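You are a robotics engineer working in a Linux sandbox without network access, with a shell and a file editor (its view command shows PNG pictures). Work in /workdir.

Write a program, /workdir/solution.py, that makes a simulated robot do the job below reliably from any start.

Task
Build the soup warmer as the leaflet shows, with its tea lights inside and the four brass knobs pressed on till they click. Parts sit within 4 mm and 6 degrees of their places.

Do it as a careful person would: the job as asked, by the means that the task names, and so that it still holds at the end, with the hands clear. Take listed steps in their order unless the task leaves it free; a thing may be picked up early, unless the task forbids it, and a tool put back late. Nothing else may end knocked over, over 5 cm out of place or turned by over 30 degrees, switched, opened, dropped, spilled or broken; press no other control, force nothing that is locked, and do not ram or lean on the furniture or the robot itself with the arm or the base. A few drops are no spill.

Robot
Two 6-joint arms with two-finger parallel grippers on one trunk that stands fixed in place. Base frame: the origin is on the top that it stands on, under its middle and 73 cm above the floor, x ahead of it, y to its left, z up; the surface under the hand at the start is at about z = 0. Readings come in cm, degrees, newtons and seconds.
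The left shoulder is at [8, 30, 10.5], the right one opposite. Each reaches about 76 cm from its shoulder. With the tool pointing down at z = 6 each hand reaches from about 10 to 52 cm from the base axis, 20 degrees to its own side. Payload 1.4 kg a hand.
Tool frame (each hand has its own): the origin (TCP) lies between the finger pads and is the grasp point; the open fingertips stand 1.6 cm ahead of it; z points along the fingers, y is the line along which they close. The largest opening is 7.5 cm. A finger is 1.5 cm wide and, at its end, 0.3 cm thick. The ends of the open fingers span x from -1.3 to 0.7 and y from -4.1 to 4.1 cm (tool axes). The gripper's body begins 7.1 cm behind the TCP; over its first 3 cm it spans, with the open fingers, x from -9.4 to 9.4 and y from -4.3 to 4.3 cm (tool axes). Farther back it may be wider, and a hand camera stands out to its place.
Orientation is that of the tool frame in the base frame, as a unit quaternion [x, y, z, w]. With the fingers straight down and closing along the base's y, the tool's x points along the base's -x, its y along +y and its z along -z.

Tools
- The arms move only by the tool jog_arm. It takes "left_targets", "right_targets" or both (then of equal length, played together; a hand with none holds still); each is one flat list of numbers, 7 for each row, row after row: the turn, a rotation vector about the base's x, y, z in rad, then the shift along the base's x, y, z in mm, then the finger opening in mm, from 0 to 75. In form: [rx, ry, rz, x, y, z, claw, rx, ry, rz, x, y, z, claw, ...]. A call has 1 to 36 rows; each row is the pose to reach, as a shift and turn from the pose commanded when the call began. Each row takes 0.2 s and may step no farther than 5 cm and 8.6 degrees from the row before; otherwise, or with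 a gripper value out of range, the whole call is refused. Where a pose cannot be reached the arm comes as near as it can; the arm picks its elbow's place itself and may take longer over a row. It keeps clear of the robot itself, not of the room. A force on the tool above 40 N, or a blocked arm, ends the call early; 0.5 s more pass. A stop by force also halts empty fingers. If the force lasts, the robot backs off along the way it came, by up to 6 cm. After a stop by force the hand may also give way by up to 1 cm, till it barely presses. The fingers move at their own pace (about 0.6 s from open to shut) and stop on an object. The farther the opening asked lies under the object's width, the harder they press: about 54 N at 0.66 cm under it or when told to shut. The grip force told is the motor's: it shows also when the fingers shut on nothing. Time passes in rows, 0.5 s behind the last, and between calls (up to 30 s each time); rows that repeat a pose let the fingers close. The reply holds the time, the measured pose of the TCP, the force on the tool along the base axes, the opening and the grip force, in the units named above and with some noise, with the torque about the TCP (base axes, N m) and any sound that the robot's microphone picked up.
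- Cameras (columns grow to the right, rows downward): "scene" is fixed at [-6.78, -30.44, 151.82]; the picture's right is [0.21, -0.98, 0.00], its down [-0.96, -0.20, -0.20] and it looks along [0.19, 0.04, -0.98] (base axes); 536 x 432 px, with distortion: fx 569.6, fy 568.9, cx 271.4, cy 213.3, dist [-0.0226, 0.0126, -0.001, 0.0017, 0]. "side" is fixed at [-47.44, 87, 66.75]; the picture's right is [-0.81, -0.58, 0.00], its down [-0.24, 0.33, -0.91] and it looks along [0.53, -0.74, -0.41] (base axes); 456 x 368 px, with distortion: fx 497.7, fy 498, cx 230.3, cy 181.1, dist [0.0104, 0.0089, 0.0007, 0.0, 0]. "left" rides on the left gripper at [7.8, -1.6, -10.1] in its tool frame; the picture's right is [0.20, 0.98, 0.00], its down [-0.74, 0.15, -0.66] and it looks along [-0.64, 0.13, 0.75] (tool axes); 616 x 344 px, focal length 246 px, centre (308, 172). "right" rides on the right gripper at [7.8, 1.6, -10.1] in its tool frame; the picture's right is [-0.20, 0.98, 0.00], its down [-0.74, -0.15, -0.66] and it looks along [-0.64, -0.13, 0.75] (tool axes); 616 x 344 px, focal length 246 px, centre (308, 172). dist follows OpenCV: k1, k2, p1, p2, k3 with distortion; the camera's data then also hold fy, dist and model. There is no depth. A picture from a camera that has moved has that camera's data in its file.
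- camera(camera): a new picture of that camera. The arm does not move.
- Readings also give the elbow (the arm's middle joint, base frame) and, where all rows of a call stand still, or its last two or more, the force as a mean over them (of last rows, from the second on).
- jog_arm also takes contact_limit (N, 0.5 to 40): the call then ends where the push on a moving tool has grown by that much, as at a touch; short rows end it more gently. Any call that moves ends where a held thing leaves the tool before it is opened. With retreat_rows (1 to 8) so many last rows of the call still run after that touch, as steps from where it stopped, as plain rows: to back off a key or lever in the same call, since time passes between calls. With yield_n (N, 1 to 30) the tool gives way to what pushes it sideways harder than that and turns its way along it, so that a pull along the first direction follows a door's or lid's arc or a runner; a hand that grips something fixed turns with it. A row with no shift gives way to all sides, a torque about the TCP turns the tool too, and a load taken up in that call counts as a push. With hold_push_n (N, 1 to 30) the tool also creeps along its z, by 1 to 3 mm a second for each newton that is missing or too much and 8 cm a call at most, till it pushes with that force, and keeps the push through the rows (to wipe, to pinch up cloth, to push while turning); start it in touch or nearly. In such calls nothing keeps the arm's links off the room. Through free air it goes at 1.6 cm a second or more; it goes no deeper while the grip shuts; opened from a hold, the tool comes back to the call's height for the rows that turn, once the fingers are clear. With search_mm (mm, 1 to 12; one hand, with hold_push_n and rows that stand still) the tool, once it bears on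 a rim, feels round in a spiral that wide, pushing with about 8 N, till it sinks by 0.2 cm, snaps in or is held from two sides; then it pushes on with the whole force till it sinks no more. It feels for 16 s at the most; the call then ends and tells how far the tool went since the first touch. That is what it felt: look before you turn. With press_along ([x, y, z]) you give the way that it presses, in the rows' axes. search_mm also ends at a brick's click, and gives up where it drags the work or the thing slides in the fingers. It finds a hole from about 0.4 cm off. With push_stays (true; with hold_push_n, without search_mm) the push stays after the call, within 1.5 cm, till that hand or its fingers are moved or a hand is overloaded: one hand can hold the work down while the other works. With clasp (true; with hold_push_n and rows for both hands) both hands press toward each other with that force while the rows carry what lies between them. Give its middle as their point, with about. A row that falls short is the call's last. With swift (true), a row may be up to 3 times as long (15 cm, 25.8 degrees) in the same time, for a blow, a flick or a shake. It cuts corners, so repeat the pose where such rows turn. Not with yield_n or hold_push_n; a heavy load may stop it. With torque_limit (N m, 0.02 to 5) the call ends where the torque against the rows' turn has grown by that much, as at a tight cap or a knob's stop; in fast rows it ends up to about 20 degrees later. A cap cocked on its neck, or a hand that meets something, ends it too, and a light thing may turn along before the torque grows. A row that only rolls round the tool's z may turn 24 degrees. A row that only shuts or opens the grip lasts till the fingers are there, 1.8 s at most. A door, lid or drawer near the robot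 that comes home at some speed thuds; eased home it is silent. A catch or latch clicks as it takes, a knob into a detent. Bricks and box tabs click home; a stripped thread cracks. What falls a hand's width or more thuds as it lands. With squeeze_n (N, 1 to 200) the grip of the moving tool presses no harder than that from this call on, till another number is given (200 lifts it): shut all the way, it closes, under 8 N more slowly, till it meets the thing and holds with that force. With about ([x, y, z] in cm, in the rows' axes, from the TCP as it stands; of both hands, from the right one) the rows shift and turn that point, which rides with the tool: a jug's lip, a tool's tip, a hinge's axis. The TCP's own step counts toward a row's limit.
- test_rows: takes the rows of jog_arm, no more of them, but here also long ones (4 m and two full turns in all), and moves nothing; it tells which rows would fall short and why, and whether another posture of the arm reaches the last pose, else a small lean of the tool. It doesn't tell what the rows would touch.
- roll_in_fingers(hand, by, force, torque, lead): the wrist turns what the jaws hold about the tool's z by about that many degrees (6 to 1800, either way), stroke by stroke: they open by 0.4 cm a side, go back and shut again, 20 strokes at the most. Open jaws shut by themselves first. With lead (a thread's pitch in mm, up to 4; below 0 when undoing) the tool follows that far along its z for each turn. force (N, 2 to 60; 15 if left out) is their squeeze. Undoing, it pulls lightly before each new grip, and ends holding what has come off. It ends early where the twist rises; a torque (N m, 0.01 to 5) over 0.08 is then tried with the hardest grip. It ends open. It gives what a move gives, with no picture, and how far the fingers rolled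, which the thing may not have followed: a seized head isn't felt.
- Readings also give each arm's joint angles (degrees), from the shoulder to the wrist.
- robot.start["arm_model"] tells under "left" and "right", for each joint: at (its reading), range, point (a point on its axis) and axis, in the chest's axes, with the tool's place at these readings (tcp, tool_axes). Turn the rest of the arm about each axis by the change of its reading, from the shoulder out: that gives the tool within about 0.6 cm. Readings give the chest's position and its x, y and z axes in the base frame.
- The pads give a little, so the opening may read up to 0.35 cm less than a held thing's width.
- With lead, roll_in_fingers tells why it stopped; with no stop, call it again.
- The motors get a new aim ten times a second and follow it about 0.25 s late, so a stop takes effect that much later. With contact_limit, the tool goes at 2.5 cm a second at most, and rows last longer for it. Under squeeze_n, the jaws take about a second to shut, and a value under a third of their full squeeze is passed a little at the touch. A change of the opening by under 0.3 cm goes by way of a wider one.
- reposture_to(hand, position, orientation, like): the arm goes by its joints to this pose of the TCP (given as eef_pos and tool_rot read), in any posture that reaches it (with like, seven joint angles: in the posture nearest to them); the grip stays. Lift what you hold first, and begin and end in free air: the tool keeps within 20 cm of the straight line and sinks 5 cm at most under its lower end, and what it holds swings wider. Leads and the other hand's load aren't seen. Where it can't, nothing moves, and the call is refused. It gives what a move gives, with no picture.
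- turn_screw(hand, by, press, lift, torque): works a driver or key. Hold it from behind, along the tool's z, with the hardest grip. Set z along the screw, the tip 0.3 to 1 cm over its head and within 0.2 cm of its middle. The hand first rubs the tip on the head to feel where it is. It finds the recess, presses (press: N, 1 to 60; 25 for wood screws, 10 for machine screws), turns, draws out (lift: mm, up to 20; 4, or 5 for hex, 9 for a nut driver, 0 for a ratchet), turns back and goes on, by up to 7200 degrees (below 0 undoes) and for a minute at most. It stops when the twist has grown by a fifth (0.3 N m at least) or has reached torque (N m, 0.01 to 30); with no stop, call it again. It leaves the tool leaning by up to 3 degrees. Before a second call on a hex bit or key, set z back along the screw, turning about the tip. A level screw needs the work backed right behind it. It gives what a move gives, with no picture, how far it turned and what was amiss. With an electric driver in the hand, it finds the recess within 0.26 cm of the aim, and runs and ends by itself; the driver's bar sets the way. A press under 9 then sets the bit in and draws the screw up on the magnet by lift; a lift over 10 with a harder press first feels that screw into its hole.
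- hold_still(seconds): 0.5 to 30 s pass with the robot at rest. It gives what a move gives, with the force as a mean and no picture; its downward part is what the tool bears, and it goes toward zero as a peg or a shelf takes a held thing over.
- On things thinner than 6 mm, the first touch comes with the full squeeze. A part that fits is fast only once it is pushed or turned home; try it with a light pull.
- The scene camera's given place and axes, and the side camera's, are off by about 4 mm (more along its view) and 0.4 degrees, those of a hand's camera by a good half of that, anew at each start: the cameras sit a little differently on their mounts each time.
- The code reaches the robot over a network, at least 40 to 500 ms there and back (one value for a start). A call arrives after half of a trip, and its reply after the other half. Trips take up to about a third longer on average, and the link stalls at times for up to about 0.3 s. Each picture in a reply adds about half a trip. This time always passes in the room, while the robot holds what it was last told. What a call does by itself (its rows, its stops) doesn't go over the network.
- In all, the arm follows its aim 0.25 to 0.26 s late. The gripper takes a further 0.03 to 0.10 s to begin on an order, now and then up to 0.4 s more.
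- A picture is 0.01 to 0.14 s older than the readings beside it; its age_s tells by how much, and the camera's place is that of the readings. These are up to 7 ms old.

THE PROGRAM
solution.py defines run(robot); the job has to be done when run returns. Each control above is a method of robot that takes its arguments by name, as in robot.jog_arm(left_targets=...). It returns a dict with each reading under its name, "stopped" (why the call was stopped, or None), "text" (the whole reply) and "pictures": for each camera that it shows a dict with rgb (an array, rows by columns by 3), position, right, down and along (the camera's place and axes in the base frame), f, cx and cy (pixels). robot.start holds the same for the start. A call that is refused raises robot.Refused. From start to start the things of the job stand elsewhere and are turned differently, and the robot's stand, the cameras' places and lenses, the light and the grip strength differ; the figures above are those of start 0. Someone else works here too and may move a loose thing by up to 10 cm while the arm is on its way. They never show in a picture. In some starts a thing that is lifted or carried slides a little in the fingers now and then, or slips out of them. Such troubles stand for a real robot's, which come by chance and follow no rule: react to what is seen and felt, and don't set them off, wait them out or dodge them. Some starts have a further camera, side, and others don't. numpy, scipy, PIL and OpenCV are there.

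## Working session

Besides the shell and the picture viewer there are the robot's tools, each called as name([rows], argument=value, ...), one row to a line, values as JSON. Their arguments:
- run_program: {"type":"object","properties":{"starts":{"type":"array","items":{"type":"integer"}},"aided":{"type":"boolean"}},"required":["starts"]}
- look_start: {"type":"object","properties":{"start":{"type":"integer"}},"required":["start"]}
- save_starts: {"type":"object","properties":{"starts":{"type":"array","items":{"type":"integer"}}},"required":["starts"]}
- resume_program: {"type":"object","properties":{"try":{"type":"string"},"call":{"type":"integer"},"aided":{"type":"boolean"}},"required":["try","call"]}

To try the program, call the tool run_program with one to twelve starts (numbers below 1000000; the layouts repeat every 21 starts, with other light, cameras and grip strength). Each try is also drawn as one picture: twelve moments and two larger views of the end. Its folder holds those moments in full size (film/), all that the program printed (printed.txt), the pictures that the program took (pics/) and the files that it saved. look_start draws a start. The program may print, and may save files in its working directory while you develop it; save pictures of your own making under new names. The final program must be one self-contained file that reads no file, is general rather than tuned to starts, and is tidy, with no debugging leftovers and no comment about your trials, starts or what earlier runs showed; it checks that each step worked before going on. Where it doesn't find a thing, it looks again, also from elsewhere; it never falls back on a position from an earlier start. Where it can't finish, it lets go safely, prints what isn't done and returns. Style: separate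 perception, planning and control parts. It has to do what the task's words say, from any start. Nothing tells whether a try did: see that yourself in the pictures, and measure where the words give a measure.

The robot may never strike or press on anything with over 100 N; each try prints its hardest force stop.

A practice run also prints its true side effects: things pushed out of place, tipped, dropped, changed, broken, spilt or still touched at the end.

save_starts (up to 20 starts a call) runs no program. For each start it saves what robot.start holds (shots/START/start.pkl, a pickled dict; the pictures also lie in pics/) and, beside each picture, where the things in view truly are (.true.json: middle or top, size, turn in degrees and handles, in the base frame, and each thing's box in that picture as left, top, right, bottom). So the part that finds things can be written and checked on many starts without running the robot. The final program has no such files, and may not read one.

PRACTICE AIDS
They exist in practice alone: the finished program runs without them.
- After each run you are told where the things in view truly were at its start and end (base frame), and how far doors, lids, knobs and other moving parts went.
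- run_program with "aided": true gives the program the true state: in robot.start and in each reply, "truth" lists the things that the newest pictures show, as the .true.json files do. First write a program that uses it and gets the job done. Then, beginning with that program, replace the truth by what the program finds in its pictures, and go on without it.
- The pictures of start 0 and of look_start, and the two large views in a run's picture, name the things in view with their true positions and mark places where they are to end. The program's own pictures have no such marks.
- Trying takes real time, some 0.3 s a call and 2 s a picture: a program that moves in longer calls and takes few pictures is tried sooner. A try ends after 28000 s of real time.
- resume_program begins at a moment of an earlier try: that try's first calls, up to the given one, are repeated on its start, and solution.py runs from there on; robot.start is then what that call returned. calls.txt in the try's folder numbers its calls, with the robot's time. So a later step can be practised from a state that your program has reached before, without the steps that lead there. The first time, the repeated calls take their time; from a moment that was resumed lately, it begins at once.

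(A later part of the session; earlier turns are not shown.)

```bash
cd /workdir && cat src/50_kinematics.py src/60_planning.py
```

```text
# =====================================================================================
# THE ROBOT'S BUILD: kinematics, the hand's shape and the correction of the readings
# =====================================================================================

MOUNTS = {"left": pose([7.81, -1.62, -9.98], turn(np.radians([-34.39, -27.98, 74.65]))),
          "right": pose([7.81, 1.62, -10.14], turn(np.radians([-29.5, -36.28, 96.78])))}
FINGER_TIP = np.array([(0.95, 0, 1.3), (0.5, 0, 1.6), (-0.4, 0, 1.45), (-1.7, 0, -0.45), (-3.0, 0, -2.2), (1.2, 0, -1.9),
                       (0.95, 0.25, 1.3), (0.5, 0.25, 1.6), (-0.4, 0.25, 1.45), (-3.0, 0.75, -2.2), (1.2, 0.7, -1.9)])
FINGER_ROOT = np.array([(-3.0, 0, -2.2), (1.2, 0, -1.9), (-3.0, 0.75, -2.2), (1.2, 0.7, -1.9), (1.0, 2.45, -5.3),
                        (-4.5, 2.4, -5.3), (1.0, 2.45, -7.0), (1.0, 0, -7.0), (-9.0, 0, -6.6), (-9.0, 2.4, -6.6)])
LINK_RADII = [5.0, 4.4, 3.8, 3.8, 4.0, 4.8, 4.5, 4.0, 3.5, 3.5, 3.5, 4.0, 3.8, 4.2]


def hand_view(picture, hand, opening):
    """A view from a hand's camera with the fingers and the gripper's body masked."""
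    view = View(picture)
    told, view.frame = view.frame, MOUNTS[hand]
    for side, part in itertools.product((-1, 1), (FINGER_TIP, FINGER_ROOT)):
        view.cover((part + (0, opening / 2, 0)) * (1, side, 1), 5)
    view.cover(np.array([(x, y * 6.0, z) for x in (1.2, -9) for y in (-1, 1) for z in (-6.3, -7.5)]), 5)
    view.frame = told
    return view


class Fingers:
    """The edges of the two fingers that the hand's own camera sees, in the tool's frame."""

    CORNERS = np.array([(-4.3, 0, -3.77), (-0.73, 0, 1.4), (0.5, 0, 1.54), (0.68, 0.21, 1.45), (0.87, 0.6, -1.56),
                        (1.01, 1.55, -4.2)])
    OUTWARD, COUNTS = [(0, -1, 0), (0, -1, 0), (1, 0, 1), (0, 1, 0), (0, 1, 0)], [24, 5, 2, 10, 16]

    def __init__(self, opening):
        corners = self.CORNERS + (0, opening / 2, 0)
        points = np.vstack([np.linspace(a, b, 2 * count + 1)[1::2] for a, b, count in zip(corners, corners[1:], self.COUNTS)])
        ways = [np.repeat(way, self.COUNTS, 0) for way in (unit(np.diff(corners, axis=0)), self.OUTWARD)]
        self.edges = [np.vstack([half, half * (1, -1, 1)]) for half in (points, *ways)]

    def outline(self, eye, pixel_angle):
        return (*self.edges, np.full(len(self.edges[0]), "dark"))


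def fit_fingers(views, hand, opening):
    """Where the fingers appear if the camera sits as drawn; the views are merged to brighten the background."""
    view = copy.copy(views[0])
    view.colours = np.percentile([each.colours for each in views], 75, axis=0).astype(np.float32)
    view.frame, view.covered, view.cues = MOUNTS[hand], np.zeros_like(view.covered), {}
    return fit(Fingers(opening), pose(), [view], [0.25] * 6, 12)


def hand_balls(hand, opening):
    """Balls (x, y, z, radius) in the tool's frame that fill the fingers, the gripper and its camera."""
    balls = []
    for i, share in enumerate(np.linspace(0, 1, 11) ** 1.5):
        radius = 0.15 + share
        back, front = -0.75 - 7.6 * share + radius, 0.75 + 0.3 * share - radius
        for x in np.linspace(back, front, 2 if i % 2 else 3 + i // 4):
            balls += [(x, side * (opening / 2 + radius), 1.4 - 7.2 * share, radius) for side in (-1, 1)]
    balls += [(x, y, -8.0, 1.6) for x in (-7.8, -5.2, -2.6, 0) for y in (-3.2, -1.1, 1.1, 3.2)]
    balls += [(-4.4, 0, z, 3.6) for z in (-11.5, -14, -16.6)]
    side = np.sign(MOUNTS[hand][1, 3])
    return np.array(balls + [(x, side * x / 5, -11, 1.3) for x in (1.5, 3.5, 5.5)] + [(8.6, side * 1.7, -10.9, 2.1)])


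def held_balls(shape, held):
    """Balls that fill a part held at that pose in the tool's frame."""
    radius = min(shape.high - shape.low) / 2
    spans = [np.linspace(low + radius, high - radius, 1 + math.ceil((high - low - 2 * radius - 0.01) / 1.5))
             for low, high in zip(shape.low, shape.high)]
    points = np.array(list(itertools.product(*spans)))
    points = points[shape.distance(points) < 0]
    return np.c_[carry(held, points), np.full(len(points), radius)]


def link_centres(places):
    """Centres of the balls along the upper arm (the first six), the forearm and the wrist's motors."""
    shoulder, elbow, wrist, hub = places.transpose(1, 0, 2)
    hinge = unit(np.cross(elbow - shoulder, wrist - elbow))
    bend = elbow + 0.06 * (wrist - elbow) + 0.23 * np.cross(wrist - elbow, hinge)
    centres = [*np.linspace(shoulder, elbow, 6), *np.linspace(bend, wrist, 6), (wrist + hub) / 2]
    return np.stack(centres + [hub + 5.5 * unit(np.cross(hub - wrist, hinge))], 1)


def body_balls(limb, joints, balls):
    """Centres and radii of all the balls of an arm, the hand's first."""
    tools, places = limb.forward(joints)
    hand = balls[:, :3] @ tools[:, :3, :3].transpose(0, 2, 1) + tools[:, None, :3, 3]
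    return np.concatenate([hand, link_centres(places)], 1), np.r_[balls[:, 3], LINK_RADII]


class Chain:
    """One arm as its motors tell it: a swivel, three parallel joints, a side swing and a roll."""

    JOINTS = [0, 1, 3, 4, 5, 6]
    SQUARE = np.radians([0, 0, 90, 90, 90, 0])

    def __init__(self, model, chest):
        self.limits = np.radians(model["range"])[self.JOINTS]
        points, axes = np.array(model["point"])[self.JOINTS] + chest, unit(np.array(model["axis"])[self.JOINTS])
        tool = pose(np.array(model["tcp"]) + chest, Rotation.from_matrix(np.array(model["tool_axes"]).T).as_matrix())
        for i, change in enumerate(self.SQUARE - np.radians(model["at"])[self.JOINTS]):
            move = pose(points[i], turn(axes[i] * change)) @ pose(-points[i])
            points[i + 1:], axes[i + 1:], tool = carry(move, points[i + 1:]), axes[i + 1:] @ move[:3, :3].T, move @ tool
        self.signs = np.sign([axes[0, 2], axes[1, 1], axes[2, 1], axes[3, 1], axes[4, 0], axes[5, 2]])
        self.foot = np.array([points[0, 0], points[0, 1], 0.0])
        hub = np.array([points[5, 0], points[5, 1], points[4, 2]])
        self.links = np.diff([self.foot, points[1], points[2], points[3], hub], axis=0) * (1, 0, 1)
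        self.down = tool_rotation(0, 0)
        self.hub = self.down.T @ (hub - tool[:3, 3])

    def _frames(self, joints):
        angles = (np.atleast_2d(joints) - self.SQUARE) * self.signs
        swivel, pitches = axis_turns(2, angles[:, 0]), np.cumsum(angles[:, 1:4], axis=1)
        frames = [swivel] + [swivel @ axis_turns(1, pitches[:, i]) for i in range(3)]
        places = self.foot + np.cumsum([frame @ link for frame, link in zip(frames, self.links)], axis=0)
        tools = np.tile(np.eye(4), (len(angles), 1, 1))
        tools[:, :3, :3] = frames[3] @ axis_turns(0, angles[:, 4]) @ axis_turns(2, angles[:, 5]) @ self.down
        tools[:, :3, 3] = places[3] - tools[:, :3, :3] @ self.hub
        return tools, places, frames[3]

    def forward(self, joints):
        """Tool poses, and the places of shoulder, elbow, wrist and hub, for rows of joint angles."""
        tools, places, _ = self._frames(joints)
        return tools, places.transpose(1, 0, 2)

    def loads(self, joints):
        """Gravity's torque (N m) on each joint."""
        tools, places, wrist = self._frames(joints)
        centres = [(places[0] + places[1]) / 2, (places[1] + places[2]) / 2, places[3], tools[:, :3] @ (-4, 0, -11, 1)]
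        torques = np.zeros((len(tools), 6))
        for i, axis in enumerate((1, 1, 1, 0)):
            moment = sum(weight * (centre - places[i]) for weight, centre in zip((14, 10, 4.5, 10)[i:], centres[i:]))
            torques[:, i + 1] = (np.cross(UP, moment) * wrist[:, :, axis]).sum(1) / 100
        return torques * self.signs

    def solve(self, tools):
        """Joint angles for a stack of tool poses (not-a-number where the arm is too short)."""
        tools = np.reshape(tools, (-1, 4, 4))
        hub = tools[:, :3, 3] + tools[:, :3, :3] @ self.hub - self.foot
        swivel = np.arctan2(hub[:, 1], hub[:, 0])
        rest = axis_turns(2, -swivel) @ tools[:, :3, :3] @ self.down.T
        swing, total = -np.arcsin(np.clip(rest[:, 1, 2], -1, 1)), np.arctan2(rest[:, 0, 2], rest[:, 2, 2])
        roll = np.arctan2(rest[:, 1, 0], rest[:, 1, 1])
        riser, upper, fore, drop = self.links[:, 2] + 1j * self.links[:, 0]
        wrist = hub[:, 2] + 1j * np.hypot(hub[:, 0], hub[:, 1]) - riser - drop * np.exp(1j * total)
        cosine = (abs(wrist) ** 2 - abs(upper) ** 2 - abs(fore) ** 2) / (2 * abs(upper) * abs(fore))
        elbow = np.arccos(np.where(abs(cosine) < 1, cosine, np.nan)) - np.angle(fore / upper)
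        shoulder = np.angle(wrist) - np.angle(upper + fore * np.exp(1j * elbow))
        return np.c_[swivel, shoulder, elbow, total - shoulder - elbow, swing, roll] * self.signs + self.SQUARE

    def margin(self, joints):
        """How far each posture is from the nearest joint limit."""
        joints = np.atleast_2d(joints)
        return np.nan_to_num(np.minimum(joints - self.limits[:, 0], self.limits[:, 1] - joints).min(1), nan=-9.0)


class Limb:
    """One arm as it truly is: the chain with corrections learnt from its camera's sightings of base and fingers.

    The corrections are the joints' offsets, their give under load, the camera's seat and the foot's place.
    """

    PRIOR = np.r_[np.radians([0] * 6 + [0, 0.07, 0.05, 0.5, 0.6, 0]), np.zeros(10), -0.6 * DEG]
    SPREAD = np.r_[np.radians([1, 1, 1.5, 2.5, 1.5, 2, 0.01, 0.05, 0.05, 0.2, 0.2, 0.01]),
                   [0.2] * 3, [0.3 * DEG] * 3, [1.5, 1.0, 0.4], [0.4 * DEG] * 2]
    JITTER = np.diag(np.r_[[0.04] * 3, [0.1 * DEG] * 3] ** 2)

    def __init__(self, hand, chain):
        self.hand, self.chain, self.sightings, self.fingers = hand, chain, [], None
        self.adopt(np.zeros(len(self.PRIOR)))

    def adopt(self, values):
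        self.values, self.offsets, self.give = values, values[:6], values[6:12]
        self.mount = nudged(MOUNTS[self.hand], values[12:18])
        self.stand = pose(self.chain.foot + values[18:21], turn(np.r_[values[21:], 0])) @ pose(-self.chain.foot)

    def forward(self, joints):
        tools, places = self.chain.forward(joints + self.offsets + self.give * self.chain.loads(joints))
        return self.stand @ tools, carry(self.stand, places)

    def tool(self, joints):
        return self.forward(joints)[0][0]

    def solve(self, tools):
        joints = self.chain.solve(inverse(self.stand) @ tools) - self.offsets
        return joints - self.give * self.chain.loads(joints)

    def weighed(self, camera, found):
        """A fit that was made with the camera taken to be at that pose: what it saw, and how much that counts."""
        scatter = np.linalg.inv(found.information + np.eye(6) * 1e-3) * 4 + self.JITTER
        return inverse(camera) @ found.frame, np.linalg.cholesky(np.linalg.inv(scatter)).T

    def note_base(self, joints, camera, found):
        self.sightings.append((joints, *self.weighed(camera, found)))

    def note_fingers(self, found):
        self.fingers = self.weighed(MOUNTS[self.hand], found)

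    def misfits(self, base):
        errors = [self.fingers[1] @ gap(pose(), self.mount @ self.fingers[0])] if self.fingers else []
        if self.sightings:
            joints, seen, weights = map(np.array, zip(*self.sightings))
            errors += [weight @ gap(base, frame) for weight, frame in zip(weights, self.forward(joints)[0] @ self.mount @ seen)]
        return np.ravel(errors)


def calibrate(limbs, base):
    """Fits the arms' corrections and the base's place on the table to all sightings; gives that place."""
    spread = np.r_[np.tile(Limb.SPREAD, len(limbs)), 0.4, 0.4, 2 * DEG]
    values = prior = np.r_[np.tile(Limb.PRIOR, len(limbs)), base[:2, 3], yaw_of(base)]

    def misfits(trial):
        for limb, share in zip(limbs, np.split(trial[:-3], len(limbs))):
            limb.adopt(share)
        return np.concatenate([limb.misfits(pose((*trial[-3:-1], 0), yaw=trial[-1])) for limb in limbs])

    for _ in range(3):
        errors = misfits(values)
        slopes = np.transpose([misfits(values + step * 0.01) - errors for step in np.diag(spread)]) / 0.01
        step, drift = np.zeros(len(values)), (values - prior) / spread
        for scale in (100, 10, 4, 3):
            weighted = slopes.T / (1 + ((errors + slopes @ step) / scale) ** 2)
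            step = -np.linalg.solve(weighted @ slopes + np.eye(len(values)), weighted @ errors + drift)
        values = values + step * spread
    misfits(values)
    return pose((*values[-3:-1], 0), yaw=values[-1])


# =====================================================================================
# PLANNING: clearance, paths, viewpoints and grasps
# =====================================================================================

Move = namedtuple("Move", "cost hand thing grip pick place index")

HOVER = 3.5
FOLDED, RESTING = np.radians([0, -35, 115, 80, 90, 0]), np.radians([0, -20, 100, 85, 90, 0])
SWIVEL = np.eye(6)[0] * DEG


def ball_gaps(centres, radii, others, other_radii):
    distances = np.linalg.norm(centres[:, :, None] - others[..., None, :, :], axis=-1)
    return (distances - radii[:, None] - other_radii).min((1, 2))


def rise(tools):
    """The way up that lies in the plane of the fingers."""
    closing = tools[..., :3, 1]
    return unit(UP - closing * closing[..., 2:])


def raised(tools, height):
    tools = np.array(tools)
    tools[..., :3, 3] += rise(tools) * height
    return tools


class Planner:
    """Plans for one arm at a time, while the other one rests."""

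    FAR = 3.0
    PACE = np.array([35, 35, 25, 20, 20, 12])

    def __init__(self, limbs, world):
        self.limbs, self.world = limbs, world
        self.random = np.random.default_rng(0)
        self.barred = {hand: [] for hand in HANDS}
        self.rests = {hand: FOLDED for hand in HANDS}
        self.daring = 0

    def choose_rests(self):
        """Each arm rests folded, and swung as far outward as there is room."""
        for hand in HANDS:
            postures = RESTING + np.outer(np.arange(0, -76, -5), SWIVEL)
            free = self.clearance(hand, postures, hand_balls(hand, 7.5)) > 2
            self.rests[hand] = postures[max(0, np.cumprod(free).sum() - 1)]

    def self_clearance(self, hand, joints, centres, radii):
        """How far postures are from those in which the robot would meet itself, or has refused to go."""
        count, other = len(radii) - len(LINK_RADII), self.limbs[other_hand(hand)]
        least = ball_gaps(centres[:, :count], radii[:count], centres[:, count:count + 6], radii[count:count + 6]) - 0.5
        least = np.minimum(least, np.linalg.norm(centres[:, count + 5, :2], axis=1) - 15.5)
        close = np.linalg.norm(centres[:, 0] - other.chain.foot, axis=1) < 45
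        if close.any():
            resting, sizes = body_balls(other, self.rests[other.hand][None], hand_balls(other.hand, 7.5)[-38::3])
            least[close] = np.minimum(least[close], ball_gaps(centres[close, ::-2], radii[::-2], resting[0], sizes) - 2.5)
        for posture in self.barred[hand]:
            least = np.minimum(least, 0.5 * np.linalg.norm((joints - posture) * self.PACE, axis=1) - 2.5)
        return least

    def clearance(self, hand, joints, balls, without=None):
        """The least distance of the arm from anything else, for each posture."""
        limb = self.limbs[hand]
        centres, radii = body_balls(limb, joints, balls)
        gaps = centres[..., 2] - radii
        low, high = centres.min((0, 1)), centres.max((0, 1))
        solids = [(shape, limb.stand @ frame, 0.5) for shape, frame in self.world.body]
        for shape, frame, margin in solids + [(*solid, 0) for solid in self.world.obstacles(without)]:
            middle = frame[:3, 3]
            if norm(np.clip(middle, low, high) - middle) > shape.radius + 2 * self.FAR:
                continue
            local = carry(inverse(frame), centres)
            near = np.maximum(shape.low - local, local - shape.high).max(2) - radii < self.FAR
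            if shape is ARM_FOOT:
                near[:, len(balls):] = False
            sizes = np.broadcast_to(radii, near.shape)[near]
            gaps[near] = np.minimum(gaps[near], shape.distance(local[near]) - sizes - margin)
        return np.minimum(np.minimum(self.self_clearance(hand, joints, centres, radii), gaps.min(1)), self.FAR)

    def rate(self, hand, tools, balls, heights=(0,), wanted=0.1, without=None):
        """A cost for each tool pose, endless unless the hand can be there and at these heights over it."""
        limb, costs = self.limbs[hand], np.zeros(len(tools))
        for height in heights:
            joints = limb.solve(raised(tools, height))
            margin = limb.chain.margin(joints)
            costs[margin < 3 * DEG] = np.inf
            able = np.isfinite(costs)
            if not able.any():
                break
            joints, margin = joints[able], margin[able]
            room = self.clearance(hand, joints, balls, without)
            strain = 0.5 * (joints[:, 4] - 90 * DEG) ** 2 + 0.1 * joints[:, 5] ** 2 + 2 * np.exp(-margin / (6 * DEG))
            strain += 2 * np.exp(-joints[:, 2] / (15 * DEG))
            strain += 2 * np.exp((wanted - np.maximum(room, -1)) / 0.4)
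            costs[able] += np.where(room < wanted / 2 - self.daring, np.inf, strain) / len(heights)
        return costs

    def path(self, hand, start, goal, balls, without=None):
        """Postures that lead from start to goal in straight runs of the joints, or None."""
        limb, nodes = self.limbs[hand], [start, goal]
        for end in (start, goal):
            tool = limb.tool(end)
            inward = unit((limb.chain.foot - tool[:3, 3]) * (1, 1, 0))
            for up, back in ((3, 0), (6, 0), (11, 0), (4, 4), (8, 5), (13, 10), (8, -5)):
                nodes.append(limb.solve(shifted(tool, UP * up + inward * back))[0])
            for bend in ((-35, 115, 80), (-10, 95, 65), (10, 80, 55), (0, 70, 50)):
                nodes += [np.r_[end[0], np.radians(bend), 90 * DEG, roll] for roll in (0, end[5])]
        low, high = np.sort([start[0], goal[0]]) + (-0.3, 0.3)
        nodes += list(self.random.uniform(np.r_[low, np.radians([-35, 55, 30, 65, -90])],
                                          np.r_[high, np.radians([25, 120, 85, 115, 90])], (40, 6)))
        nodes = np.array(nodes)
        nodes = nodes[(limb.chain.margin(nodes) > 2 * DEG) | (np.arange(len(nodes)) < 2)]
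        rooms = self.clearance(hand, nodes, balls, without)
        nodes = nodes[(rooms > min(1.5, *rooms[:2])) | (np.arange(len(nodes)) < 2)]
        lengths = np.linalg.norm((nodes[:, None] - nodes[None]) * self.PACE, axis=2)
        costs, checked = lengths + 4, set()

        def is_free(a, b):
            postures = np.linspace(nodes[a], nodes[b], 2 + int(lengths[a, b] / 1.2))
            runs = [np.linalg.norm((postures - nodes[end]) * self.PACE, axis=1) for end in (0, 1)]
            needed = np.minimum(1.8, np.minimum(rooms[0] + 0.12 * runs[0], rooms[1] + 0.12 * runs[1]) - 0.1)
            return (self.clearance(hand, postures, balls, without) >= needed).all()

        while len(checked) < 400:
            before = dijkstra(costs, indices=0, return_predecessors=True)[1]
            if before[1] < 0:
                break
            route = [1]
            while route[0]:
                route.insert(0, before[route[0]])
            for a, b in zip(route, route[1:]):
                fresh = (a, b) not in checked
                checked.add((a, b))
                if fresh and not is_free(a, b):
                    costs[a, b] = costs[b, a] = np.inf
                    break
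            else:
                return nodes[route[1:]]
        return None

    def viewpoints(self, hand, target, ranges, marks, without=None):
        """Postures whose camera looks at target past the open fingers: their costs, joints and camera places.

        The first of the ranges is the best. The cost grows with the share of the marks (points) that are hidden.
        """
        limb = self.limbs[hand]
        choices = np.array(list(itertools.product(np.arange(0, 360, 20), range(-45, 46, 15), ranges)))
        tools = np.array([pose(target, tool_rotation(heading * DEG, pitch * DEG)) @ pose((0.12 * (5 - way), 0, -way))
                          for heading, pitch, way in choices])
        costs = self.rate(hand, tools, hand_balls(hand, 7.5), wanted=1.3)
        costs += 1.4 * abs(np.log(choices[:, 2] / ranges[0])) + ((choices[:, 1] - 3) / 40) ** 2
        able = np.isfinite(costs)
        costs, tools = costs[able], tools[able]
        eyes = (tools @ limb.mount)[:, :3, 3]
        hidden = np.zeros((len(eyes), len(marks)), bool)
        for shape, frame in self.world.hiders(without):
            if norm(frame[:3, 3] - target) < shape.radius + 15:
                for i, mark in enumerate(carry(inverse(frame), marks)):
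                    hidden[:, i] |= shape.hides(mark, carry(inverse(frame), eyes))
        return costs + (8 * hidden.mean(1) if len(marks) else 0), limb.solve(tools), eyes

    def placings(self, hand, frames, tool_grips, opening, heights, without=None):
        """For each grip the least cost of holding a part at one of the frames, and the frame that gives it."""
        tools = (frames[None] @ tool_grips[:, None]).reshape(-1, 4, 4)
        costs = 2 * (1 + tools[:, 2, 2]) + 4 * tools[:, 2, 1] ** 2
        costs[(abs(tools[:, 2, 1]) > 0.55) | (tools[:, 2, 2] > -0.4)] = np.inf
        able = np.isfinite(costs)
        if able.any():
            costs[able] += self.rate(hand, tools[able], hand_balls(hand, opening), heights, without=without)
        costs = costs.reshape(len(tool_grips), -1)
        return costs.min(1), frames[costs.argmin(1)]

    def picks(self, hand, thing, tool_grips):
        kind = thing.kind
        return self.placings(hand, thing.frame @ kind.spins, tool_grips, kind.opening, (0, HOVER / 2, HOVER + 0.5), thing)

    def seatings(self, hand, kind, index, tool_grips):
        heights = (kind.drop, (kind.drop + kind.entry) / 2, kind.entry + 2)
        costs, places = self.placings(hand, self.world.seat(kind, index) @ kind.spins, tool_grips, kind.width + 0.8, heights)
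        return costs + 25 * (1 + tool_grips[:, 2, 2]) ** 2, places

    def direct_moves(self, things, indices):
        """The ways in which one hand can take one of the things straight to one of these seats, best first."""
        kind, moves = things[0].kind, []
        leverage = 0.3 * np.linalg.norm(kind.grips[:, :2, 3], axis=1) + 2 * (kind.grips[:, 2] @ (0.2, 0, 1, 1))
        for hand in HANDS:
            picks = {thing: self.picks(hand, thing, kind.grips) for thing in things}
            if not any(np.isfinite(costs).any() for costs, _ in picks.values()):
                continue
            for index in indices:
                costs, places = self.seatings(hand, kind, index, kind.grips)
                for thing, (pick_costs, frames) in picks.items():
                    total = pick_costs + costs + leverage
                    best = total.argmin()
                    if np.isfinite(total[best]):
                        moves.append(Move(total[best], hand, thing, kind.grips[best], frames[best], places[best], index))
        return sorted(moves, key=lambda move: move.cost)

    def free_spots(self, thing):
        """Level places with room all round to set the thing down, the handiest first."""
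        spots = np.array([(x, y, 0) for x in range(12, 42, 3) for y in range(-57, 58, 3)], float)
        spots[:, 2] = self.world.ground(spots)
        radius = norm(thing.kind.shape.high[:2])
        spots = spots[self.world.on_table(spots, 10) & (spots[:, 2] < PLATE_TOP)]
        level = (self.world.ground(spots[:, None] + circle(8) * (radius + 1)) == spots[:, 2:]).all(1)
        room = np.min([shape.distance(carry(inverse(frame), spots + UP * 1.5))
                       for shape, frame in self.world.hiders(thing)], axis=0) - radius
        reach = np.array([np.linalg.norm(spots - limb.chain.foot, axis=1) for limb in self.limbs.values()])
        costs = abs(reach - 27).min(0) / 8 + abs(spots[:, 1] - self.world.base[1, 3] / 2) / 12 - np.minimum(room, 8)
        chosen = []
        for i in np.argsort(costs):
            if level[i] and room[i] > 1.5 and all(norm(spots[i] - other) > 5 for other in chosen):
                chosen.append(spots[i])
        return chosen

    def settings(self, hand, thing, spot, lean, tool_grips):
        """The costs and poses for letting go of a round thing just over a spot, its axis leaning that much."""
        attitude = turn([0, lean, 0])
        attitude = pose(UP * (0.15 - (thing.kind.shape.skin @ attitude[2]).min()), attitude)
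        return self.placings(hand, pose(spot) @ thing.kind.spins @ attitude, tool_grips, thing.kind.opening, (0, HOVER), thing)

    def set_downs(self, thing, leans):
        """Moves that put a round thing on a free spot, one spot after another."""
        tool_grips = TURNING_GRIPS if tilt_of(thing.frame) > 50 * DEG else thing.kind.grips
        picks = {hand: self.picks(hand, thing, tool_grips) for hand in HANDS}
        for spot in self.free_spots(thing)[:30]:
            moves = []
            for (hand, (pick_costs, frames)), lean in itertools.product(picks.items(), leans):
                usable = np.flatnonzero(np.isfinite(pick_costs))
                if len(usable):
                    costs, places = self.settings(hand, thing, spot, lean * DEG, tool_grips[usable])
                    total = costs + pick_costs[usable] + abs(wrap(lean, 90)) / 10
                    best = total.argmin()
                    moves.append(Move(total[best], hand, thing, tool_grips[usable[best]], frames[usable[best]], places[best], None))
            yield from sorted((move for move in moves if np.isfinite(move.cost)), key=lambda move: move.cost)[:1]

    def refuge(self, move, grip):
        """Where to set down a part whose move is given up: upright on a free spot if it is round, else where it lay."""
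        for spot in self.free_spots(move.thing)[:10] if move.thing.kind.round else ():
            costs, places = self.settings(move.hand, move.thing, spot, 0, grip[None])
            if np.isfinite(costs[0]):
                return places[0]
        return shifted(move.pick, UP * 0.1)

    def detour(self, thing, indices, may_lay=True):
        """A move that stands the thing where it can go on to a seat, or else lays it on its side on the way there."""
        turning = tilt_of(thing.frame) > 50 * DEG
        moves = []
        for move in itertools.islice(self.set_downs(thing, (0, -10, 10) if turning else (0,)), 8):
            for onward in self.direct_moves([Thing(thing.kind, pointed(move.place, UP))], indices)[:1]:
                moves.append(move._replace(cost=move.cost + onward.cost))
            if moves and moves[-1].cost < move.cost + 3:
                break
        if moves:
            return min(moves, key=lambda move: move.cost)
        for move in self.set_downs(thing, (90, -90, 100, -100)) if turning and may_lay else ():
            onward = self.detour(Thing(thing.kind, pointed(move.place, unit(move.place[:3, 2] * (1, 1, 0)))), indices, False)
            if onward:
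                return move._replace(cost=move.cost + onward.cost)
        return None

    def best_move(self, things, indices):
        moves = self.direct_moves(things, indices)
        if not things[0].kind.round:
            pairs = [(a.cost + b.cost, a) for a, b in itertools.combinations(moves, 2)
                     if a.thing is not b.thing and a.index != b.index]
            return min(pairs, key=lambda pair: pair[0])[1] if pairs else next(iter(moves), None)
        for thing in things if not moves or moves[0].cost > 3 else ():
            detour = self.detour(thing, indices)
            if detour:
                return detour if not moves or detour.cost < moves[0].cost - 0.3 else moves[0]
        return next(iter(moves), None)

    @staticmethod
    def next_aim(misses, entry):
        """The offset from a seat at which a part most likely goes in, given where it stuck and along which sight lines.

        A part that seemed higher than the entry on which it stood was misjudged along the sight line.
        """
        grid = np.mgrid[-12:13, -12:13].reshape(2, -1).T * 0.04
        bias = np.mean([ray[:2] * ray[2] / (ray[2] ** 2 + 0.15) * np.clip(place[2] - entry, -0.3, 0.3) for place, ray in misses], 0)
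        belief = np.exp(-((grid - bias) ** 2).sum(1) / (2 * 0.15 ** 2))
        for place, _ in misses:
            belief *= 1 - 0.8 * np.exp(-((grid - place[:2]) ** 2).sum(1) / 0.14 ** 2)
        return grid[belief.argmax()]

    def next_move(self, things, indices):
        """The best move toward filling one of these seats, if need be one that brushes past things; or None."""
        for daring in (0, 0.3, 0.7):
            self.daring = daring
            move = self.best_move(things, indices)
            if move:
                return move
        return None
```

```bash
cd /workdir && cat src/70_control.py devlayer.py
```

```text
# =====================================================================================
# CONTROL: one arm's moves, corrected by its readings
# =====================================================================================

class Trouble(Exception):
    """A step did not go as planned."""


class NoWay(Trouble):
    """A move was found to be impossible before it began."""


def ramp(rows):
    """Shares of a way that gather speed at first and lose it at last, no step being over 1 / rows."""
    count = max(1, math.ceil(rows)) + 2
    speeds = np.minimum(np.minimum(np.arange(count), np.arange(count)[::-1]) + 1, 3)
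    return np.cumsum(speeds) / speeds.sum()


class Arm:
    """Takes true tool poses and joint angles; "told" poses are those that the motors report."""

    ROW_SHIFT, ROW_TURN = 3.5, 7.5 * DEG

    def __init__(self, robot, limb):
        self.robot, self.limb, self.hand = robot, limb, limb.hand
        self.reading, self.opening, self.clicked = robot.start, 7.5, False

    def read(self, name):
        return self.reading[f"{self.hand}_{name}"]

    @property
    def told(self):
        return pose(self.read("eef_pos"), Rotation.from_quat(self.read("tool_rot")).as_matrix())

    @property
    def joints(self):
        return self.limb.chain.solve(self.told)[0]

    @property
    def tool(self):
        return self.limb.tool(self.joints)

    @property
    def width(self):
        return self.read("grip_width")

    def targets(self, steps):
        rows = [np.r_[step[3:], 10 * step[:3], 10 * self.opening] for step in steps]
        return {f"{self.hand}_targets": np.ravel(rows).tolist()}

    def jog(self, steps, may_stop=False, **options):
        """Plays steps from where the tool is."""
        try:
            self.reading = self.robot.jog_arm(**self.targets(steps), **options)
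        except self.robot.Refused as refusal:
            raise Trouble(f"a move of the {self.hand} arm was refused") from refusal
        self.clicked |= any(sound in str(self.reading.get("heard")) for sound in ("snap", "click"))
        if self.reading["stopped"] and not may_stop:
            raise Trouble(f"the {self.hand} arm {self.reading['stopped']}")

    def first_refused(self, route):
        """The first posture along a route in which the robot says that it would meet itself, or None."""
        legs = [self.joints, *route]
        postures = np.vstack([np.linspace(a, b, 1 + 36 // len(route))[1:] for a, b in zip(legs, legs[1:])])
        try:
            reply = self.robot.test_rows(**self.targets([gap(self.told, tool) for tool in self.limb.chain.forward(postures)[0]]))
        except self.robot.Refused:
            return None
        row = re.search(r"\(row (\d+): the arm would meet", reply["text"])
        return postures[int(row[1]) - 1] if row else None

    def step_to(self, tool):
        joints = self.limb.solve(tool)
        if self.limb.chain.margin(joints)[0] < -DEG:
            raise Trouble("a pose is out of reach")
        return gap(self.told, self.limb.chain.forward(joints)[0][0])

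    def sweep(self, goal):
        """Runs the joints straight to a posture."""
        for _ in range(4):
            start, told = self.joints, self.told
            tools = self.limb.chain.forward(np.linspace(start, goal, 9))[0]
            steps = np.array([gap(a, b) for a, b in zip(tools, tools[1:])])
            rows = 8 * max(np.linalg.norm(steps[:, :3], axis=1).max() / self.ROW_SHIFT,
                           np.linalg.norm(steps[:, 3:], axis=1).max() / self.ROW_TURN)
            share = min(1, 22 / max(rows, 1))
            tools = self.limb.chain.forward(start + ramp(rows * share)[:, None] * share * (goal - start))[0]
            self.jog([gap(told, tool) for tool in tools])
            if share == 1:
                break

    def slide(self, step, pace=2.0, **options):
        """Moves the tool by a step in a straight line, at pace cm a row."""
        rows = max(norm(step[:3]) / pace, norm(step[3:]) / self.ROW_TURN)
        self.jog(ramp(min(rows, 34))[:, None] * step if rows > 1 else [step], **options)

    def glide(self, tool, pace=2.0, **options):
        self.slide(self.step_to(tool), pace, **options)

    def settle(self, tool, tolerance=0.06, tries=4):
        """Works the tool onto a pose against the joints' friction and sag, but not against what blocks it."""
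        last = np.zeros(6)
        for _ in range(tries):
            step = self.step_to(tool)
            if max(norm(step[:3] * (1, 1, 0.5)), 8 * norm(step[3:])) < tolerance:
                break
            if step[2] < 0.1 and norm(step[:3]) > max(0.3, 5 * norm((step - last)[:3])):
                self.slide(-last)
                break
            last = step * (0.6 if step[:3] @ last[:3] < 0 else 1)
            self.slide(last)

    def rise(self, height):
        """Lifts the tool by that much, or as far as the arm can; a part that it leaves behind may halt it once."""
        tools = raised(np.array([self.tool] * 4), height * np.array([[1], [0.75], [0.5], [0.25]]))
        for tool in tools[self.limb.chain.margin(self.limb.solve(tools)) > 0][:1]:
            self.glide(tool, may_stop=True)
            if self.reading["stopped"]:
                self.glide(tool)

    def fingers(self, opening, **options):
        self.opening = opening
        self.jog([np.zeros(6)], may_stop=True, **options)

    def press(self, force, **options):
        """Pushes straight down for a moment."""
        self.jog([np.zeros(6)] * 10, may_stop=True, hold_push_n=force, press_along=[0, 0, -1], **options)



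# ---------------- development layer ----------------
import pickle,time,traceback,sys
np.set_printoptions(precision=2,suppress=True,linewidth=200)
_L={'calls':[],'fits':[],'notes':[],'states':[]}; _quiet=[0]; _job=[None]; _out=open('trace.txt','w',buffering=1)
_names={id(v):k for k,v in list(globals().items()) if isinstance(v,Shape)}
def _t(*a): print(f"[{len(_L['calls'])} {_L.get('time',0):.0f}s]",*a,file=_out)
def note(tag,*a):
    a=[np.r_[x[:3]*10,x[3:]/DEG].round(1) if isinstance(x,np.ndarray) and x.shape==(6,) else x for x in a]; _t('   .',tag,*a)
class _Robot:
    def __init__(s,r): s.r=r; s.start=r.start; _L['start']={k:v for k,v in r.start.items() if k!='pictures'}
    def __getattr__(s,n):
        if n in('Refused',): return getattr(s.r,n)
        if n.startswith('__'): raise AttributeError(n)
        def f(**k):
            if len(_L['calls'])>=1100: raise RuntimeError('call cap')
            r=getattr(s.r,n)(**k); e={a:b for a,b in r.items() if a!='pictures'}; _L['calls'].append((n,k,e)); _L['time']=r.get('time_s',_L.get('time',0))
            if 'truth' in r: _L['truth']=r['truth']
            if n=='camera':
                for c,p in r['pictures'].items(): p['id']=(len(_L['calls']),c); e['picture']={a:b for a,b in p.items() if a!='rgb'}
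            elif n=='test_rows':
                if 'every row' not in r['text']: _t('   ? ',r['text'][r['text'].find('(row'):][:70])
            else:
                x=[l[:200] for l in r['text'].split('\n') if not l.startswith(('head pan','stops so far','time','left_','right_','chest','left joints','right joints'))]
                o={a:b for a,b in k.items() if 'targets' not in a}
                if x or o or r['stopped']:
                    h='left' if 'left_targets' in k else 'right'; _t('   |',o,x,'STOP '+str(r['stopped']) if r['stopped'] else '',r.get(h+'_force'),r.get(h+'_grip_width'),r.get(h+'_finger_force'))
            return r
        return f
_vi=View.__init__
def _vinit(s,p,*a,**k): _vi(s,p,*a,**k); s.id=p.get('id')
View.__init__=_vinit
_fit=fit
def _pv(v): return (v.id,v.frame,cv2.imencode('.png',v.covered)[1])
def _logfit(shape,guess,views,spread,reach,hiders,F,axes=None):
    _L['fits'].append(dict(n=len(_L['calls']),shape=_names[id(shape)],guess=guess,spread=spread,reach=reach,hiders=[(_names[id(a)],b) for a,b in hiders],F=tuple(F),axes=axes,views=[_pv(v) for v in views]))
    g=gap(guess,F.frame); _t(f"   f{len(_L['fits'])-1}",_names[id(shape)],f"sup {F.support:.2f} n{F.count} d{(F.doubt or 0)*10:.1f} at",F.frame[:3,3],f"T{tilt_of(F.frame)/DEG:.0f} moved",np.r_[g[:3]*10,g[3:]/DEG].round(1))
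def fit(shape,guess,views,spread,reach,hiders=(),axes=None):
    F=_fit(shape,guess,views,spread,reach,hiders,axes)
    if not _quiet[0]: _logfit(shape,guess,views,spread,reach,hiders,F,axes)
    return F
_fr=fit_round
def fit_round(thing,views,world):
    _quiet[0]+=1; F=_fr(thing,views,world); _quiet[0]-=1; _logfit(thing.kind.shape,thing.frame,views,None,None,world.hiders(thing),F); return F
def _d(x):
    if isinstance(x,Thing): return f"{x.kind.name}{x.frame[:3,3].round(1)}T{tilt_of(x.frame)/DEG:.0f}{x.examined[:1]}"
    if isinstance(x,Move): return f"{x.hand} {_d(x.thing)} c{x.cost:.1f} ->{x.index} {x.place[:3,3].round(1)}T{tilt_of(x.place)/DEG:.0f} pitch{angle_between((x.pick@x.grip)[:3,2],-UP)/DEG:.0f}"
    if isinstance(x,(Load,)): return x.kind.name
    if isinstance(x,Kind): return x.name
    if isinstance(x,Arm): return x.hand
    return str(x)[:40]
_TN={'candle cup':'cup','tea light':'tea light','long flower tile':'long tile','short flower tile':'short tile','warmer grate':'grate','brass corner knob':'knob','warmer base':'base'}
def _tr(kind,place):
    c=[t for t in _L.get('truth',[]) if _TN.get(t['name'])==kind]
    if not c: return ''
    t=min(c,key=lambda t:norm(np.array(t['centre'])-place)); return f"truth {t['centre']} y{t['yaw']} T{t['tilt']}"
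_KN={id(v):k for k,v in list(globals().items()) if isinstance(v,Kind)}
def _ws(w): return dict(base=w.base,middle=w.middle,boards=list(w.boards),fixtures=[(_names[id(a)],b) for a,b in w.fixtures],loose=[(_KN[id(t.kind)],t.frame,t.examined,t.lift) for t in w.loose],seated=[(_KN[id(k)],i,f) for (k,i),f in w.seated.items()])
_ca=Chart.add
def _cadd(s,view,trust): _L.setdefault('chart',[]).append((len(_L['calls']),_pv(view),trust,_ws(s.world),_L.get('truth'))); return _ca(s,view,trust)
Chart.add=_cadd
_bi=Builder.__init__
def _binit(s,r): _bi(s,r); _job[0]=s
Builder.__init__=_binit
def _wrap(C,n):
    f=getattr(C,n)
    def g(s,*a,**k):
        j=_job[0]; w=j.world; kind=j.load and j.load.kind
        if n in('advance','travel'): _L['states'].append((len(_L['calls']),n,_ws(w),{h:l.values for h,l in j.crew.limbs.items()},dict(j.planner.rests),(a[0].hand,a[0].joints,a[1],a[2]) if n=='travel' else _KN[id(a[0])]))
        else: _t(n,*[_d(x) for x in a if not isinstance(x,(np.ndarray,View))])
        try: return f(s,*a,**k)
        except Trouble as e:
            if not hasattr(e,'told'): e.told=1; _t('  TROUBLE',e); isinstance(e,NoWay) or _L['notes'].append(f"{len(_L['calls'])} {str(e)[:60]}")
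            raise
        finally:
            if n in('survey','calibrate') and w.base is not None: _t('   base',w.base[:3,3],round(yaw_of(w.base)/DEG,1),_tr('base',w.base[:3,3]),[round(r[0]/DEG) for r in j.planner.rests.values()],*map(_d,w.loose))
            if n=='calibrate':
                for l in j.crew.limbs.values(): _t('   cal',l.hand,len(l.sightings),'rms',np.sqrt(np.mean(l.misfits(w.base)**2)).round(2),l.offsets/DEG,l.values[12:15],l.values[18:21])
            if n in('examine','search'): k0=getattr(a[0],'kind',a[0]); _t('   ->',_tr(k0.name,a[0].frame[:3,3]) if n=='examine' else '',*[_d(t)+(f'{t.lift:+.2f}' if t.examined else '') for t in w.loose if t.kind is k0])
            if n=='seat': _t('   ->',_tr(kind.name,w.seat(kind,a[0])[:3,3]),'SEATED' if (kind,a[0]) in w.seated else 'NOT')
    setattr(C,n,g)
for _C in (Crew,Scout,Builder):
  for _n in ('survey','calibrate','examine','pick','seat','set_down','search','recover','miss','advance','travel','nudge','relocate','confirm','find_base_anew'):
    if _n in vars(_C): _wrap(_C,_n)
_run=run
def run(robot):
    t0=time.process_time()
    try: _run(_Robot(robot))
    except Exception: e=traceback.format_exc(); _t(e); print(e.strip().split('\n')[-1][-100:])
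    finally:
        pickle.dump(_L,open('log.pkl','wb')); w=_job[0].world
        print('seated',len(w.seated),'calls',len(_L['calls']),'time',_L.get('time'),'cpu',round(time.process_time()-t0),'|',' | '.join(_L['notes'])[:240])
```

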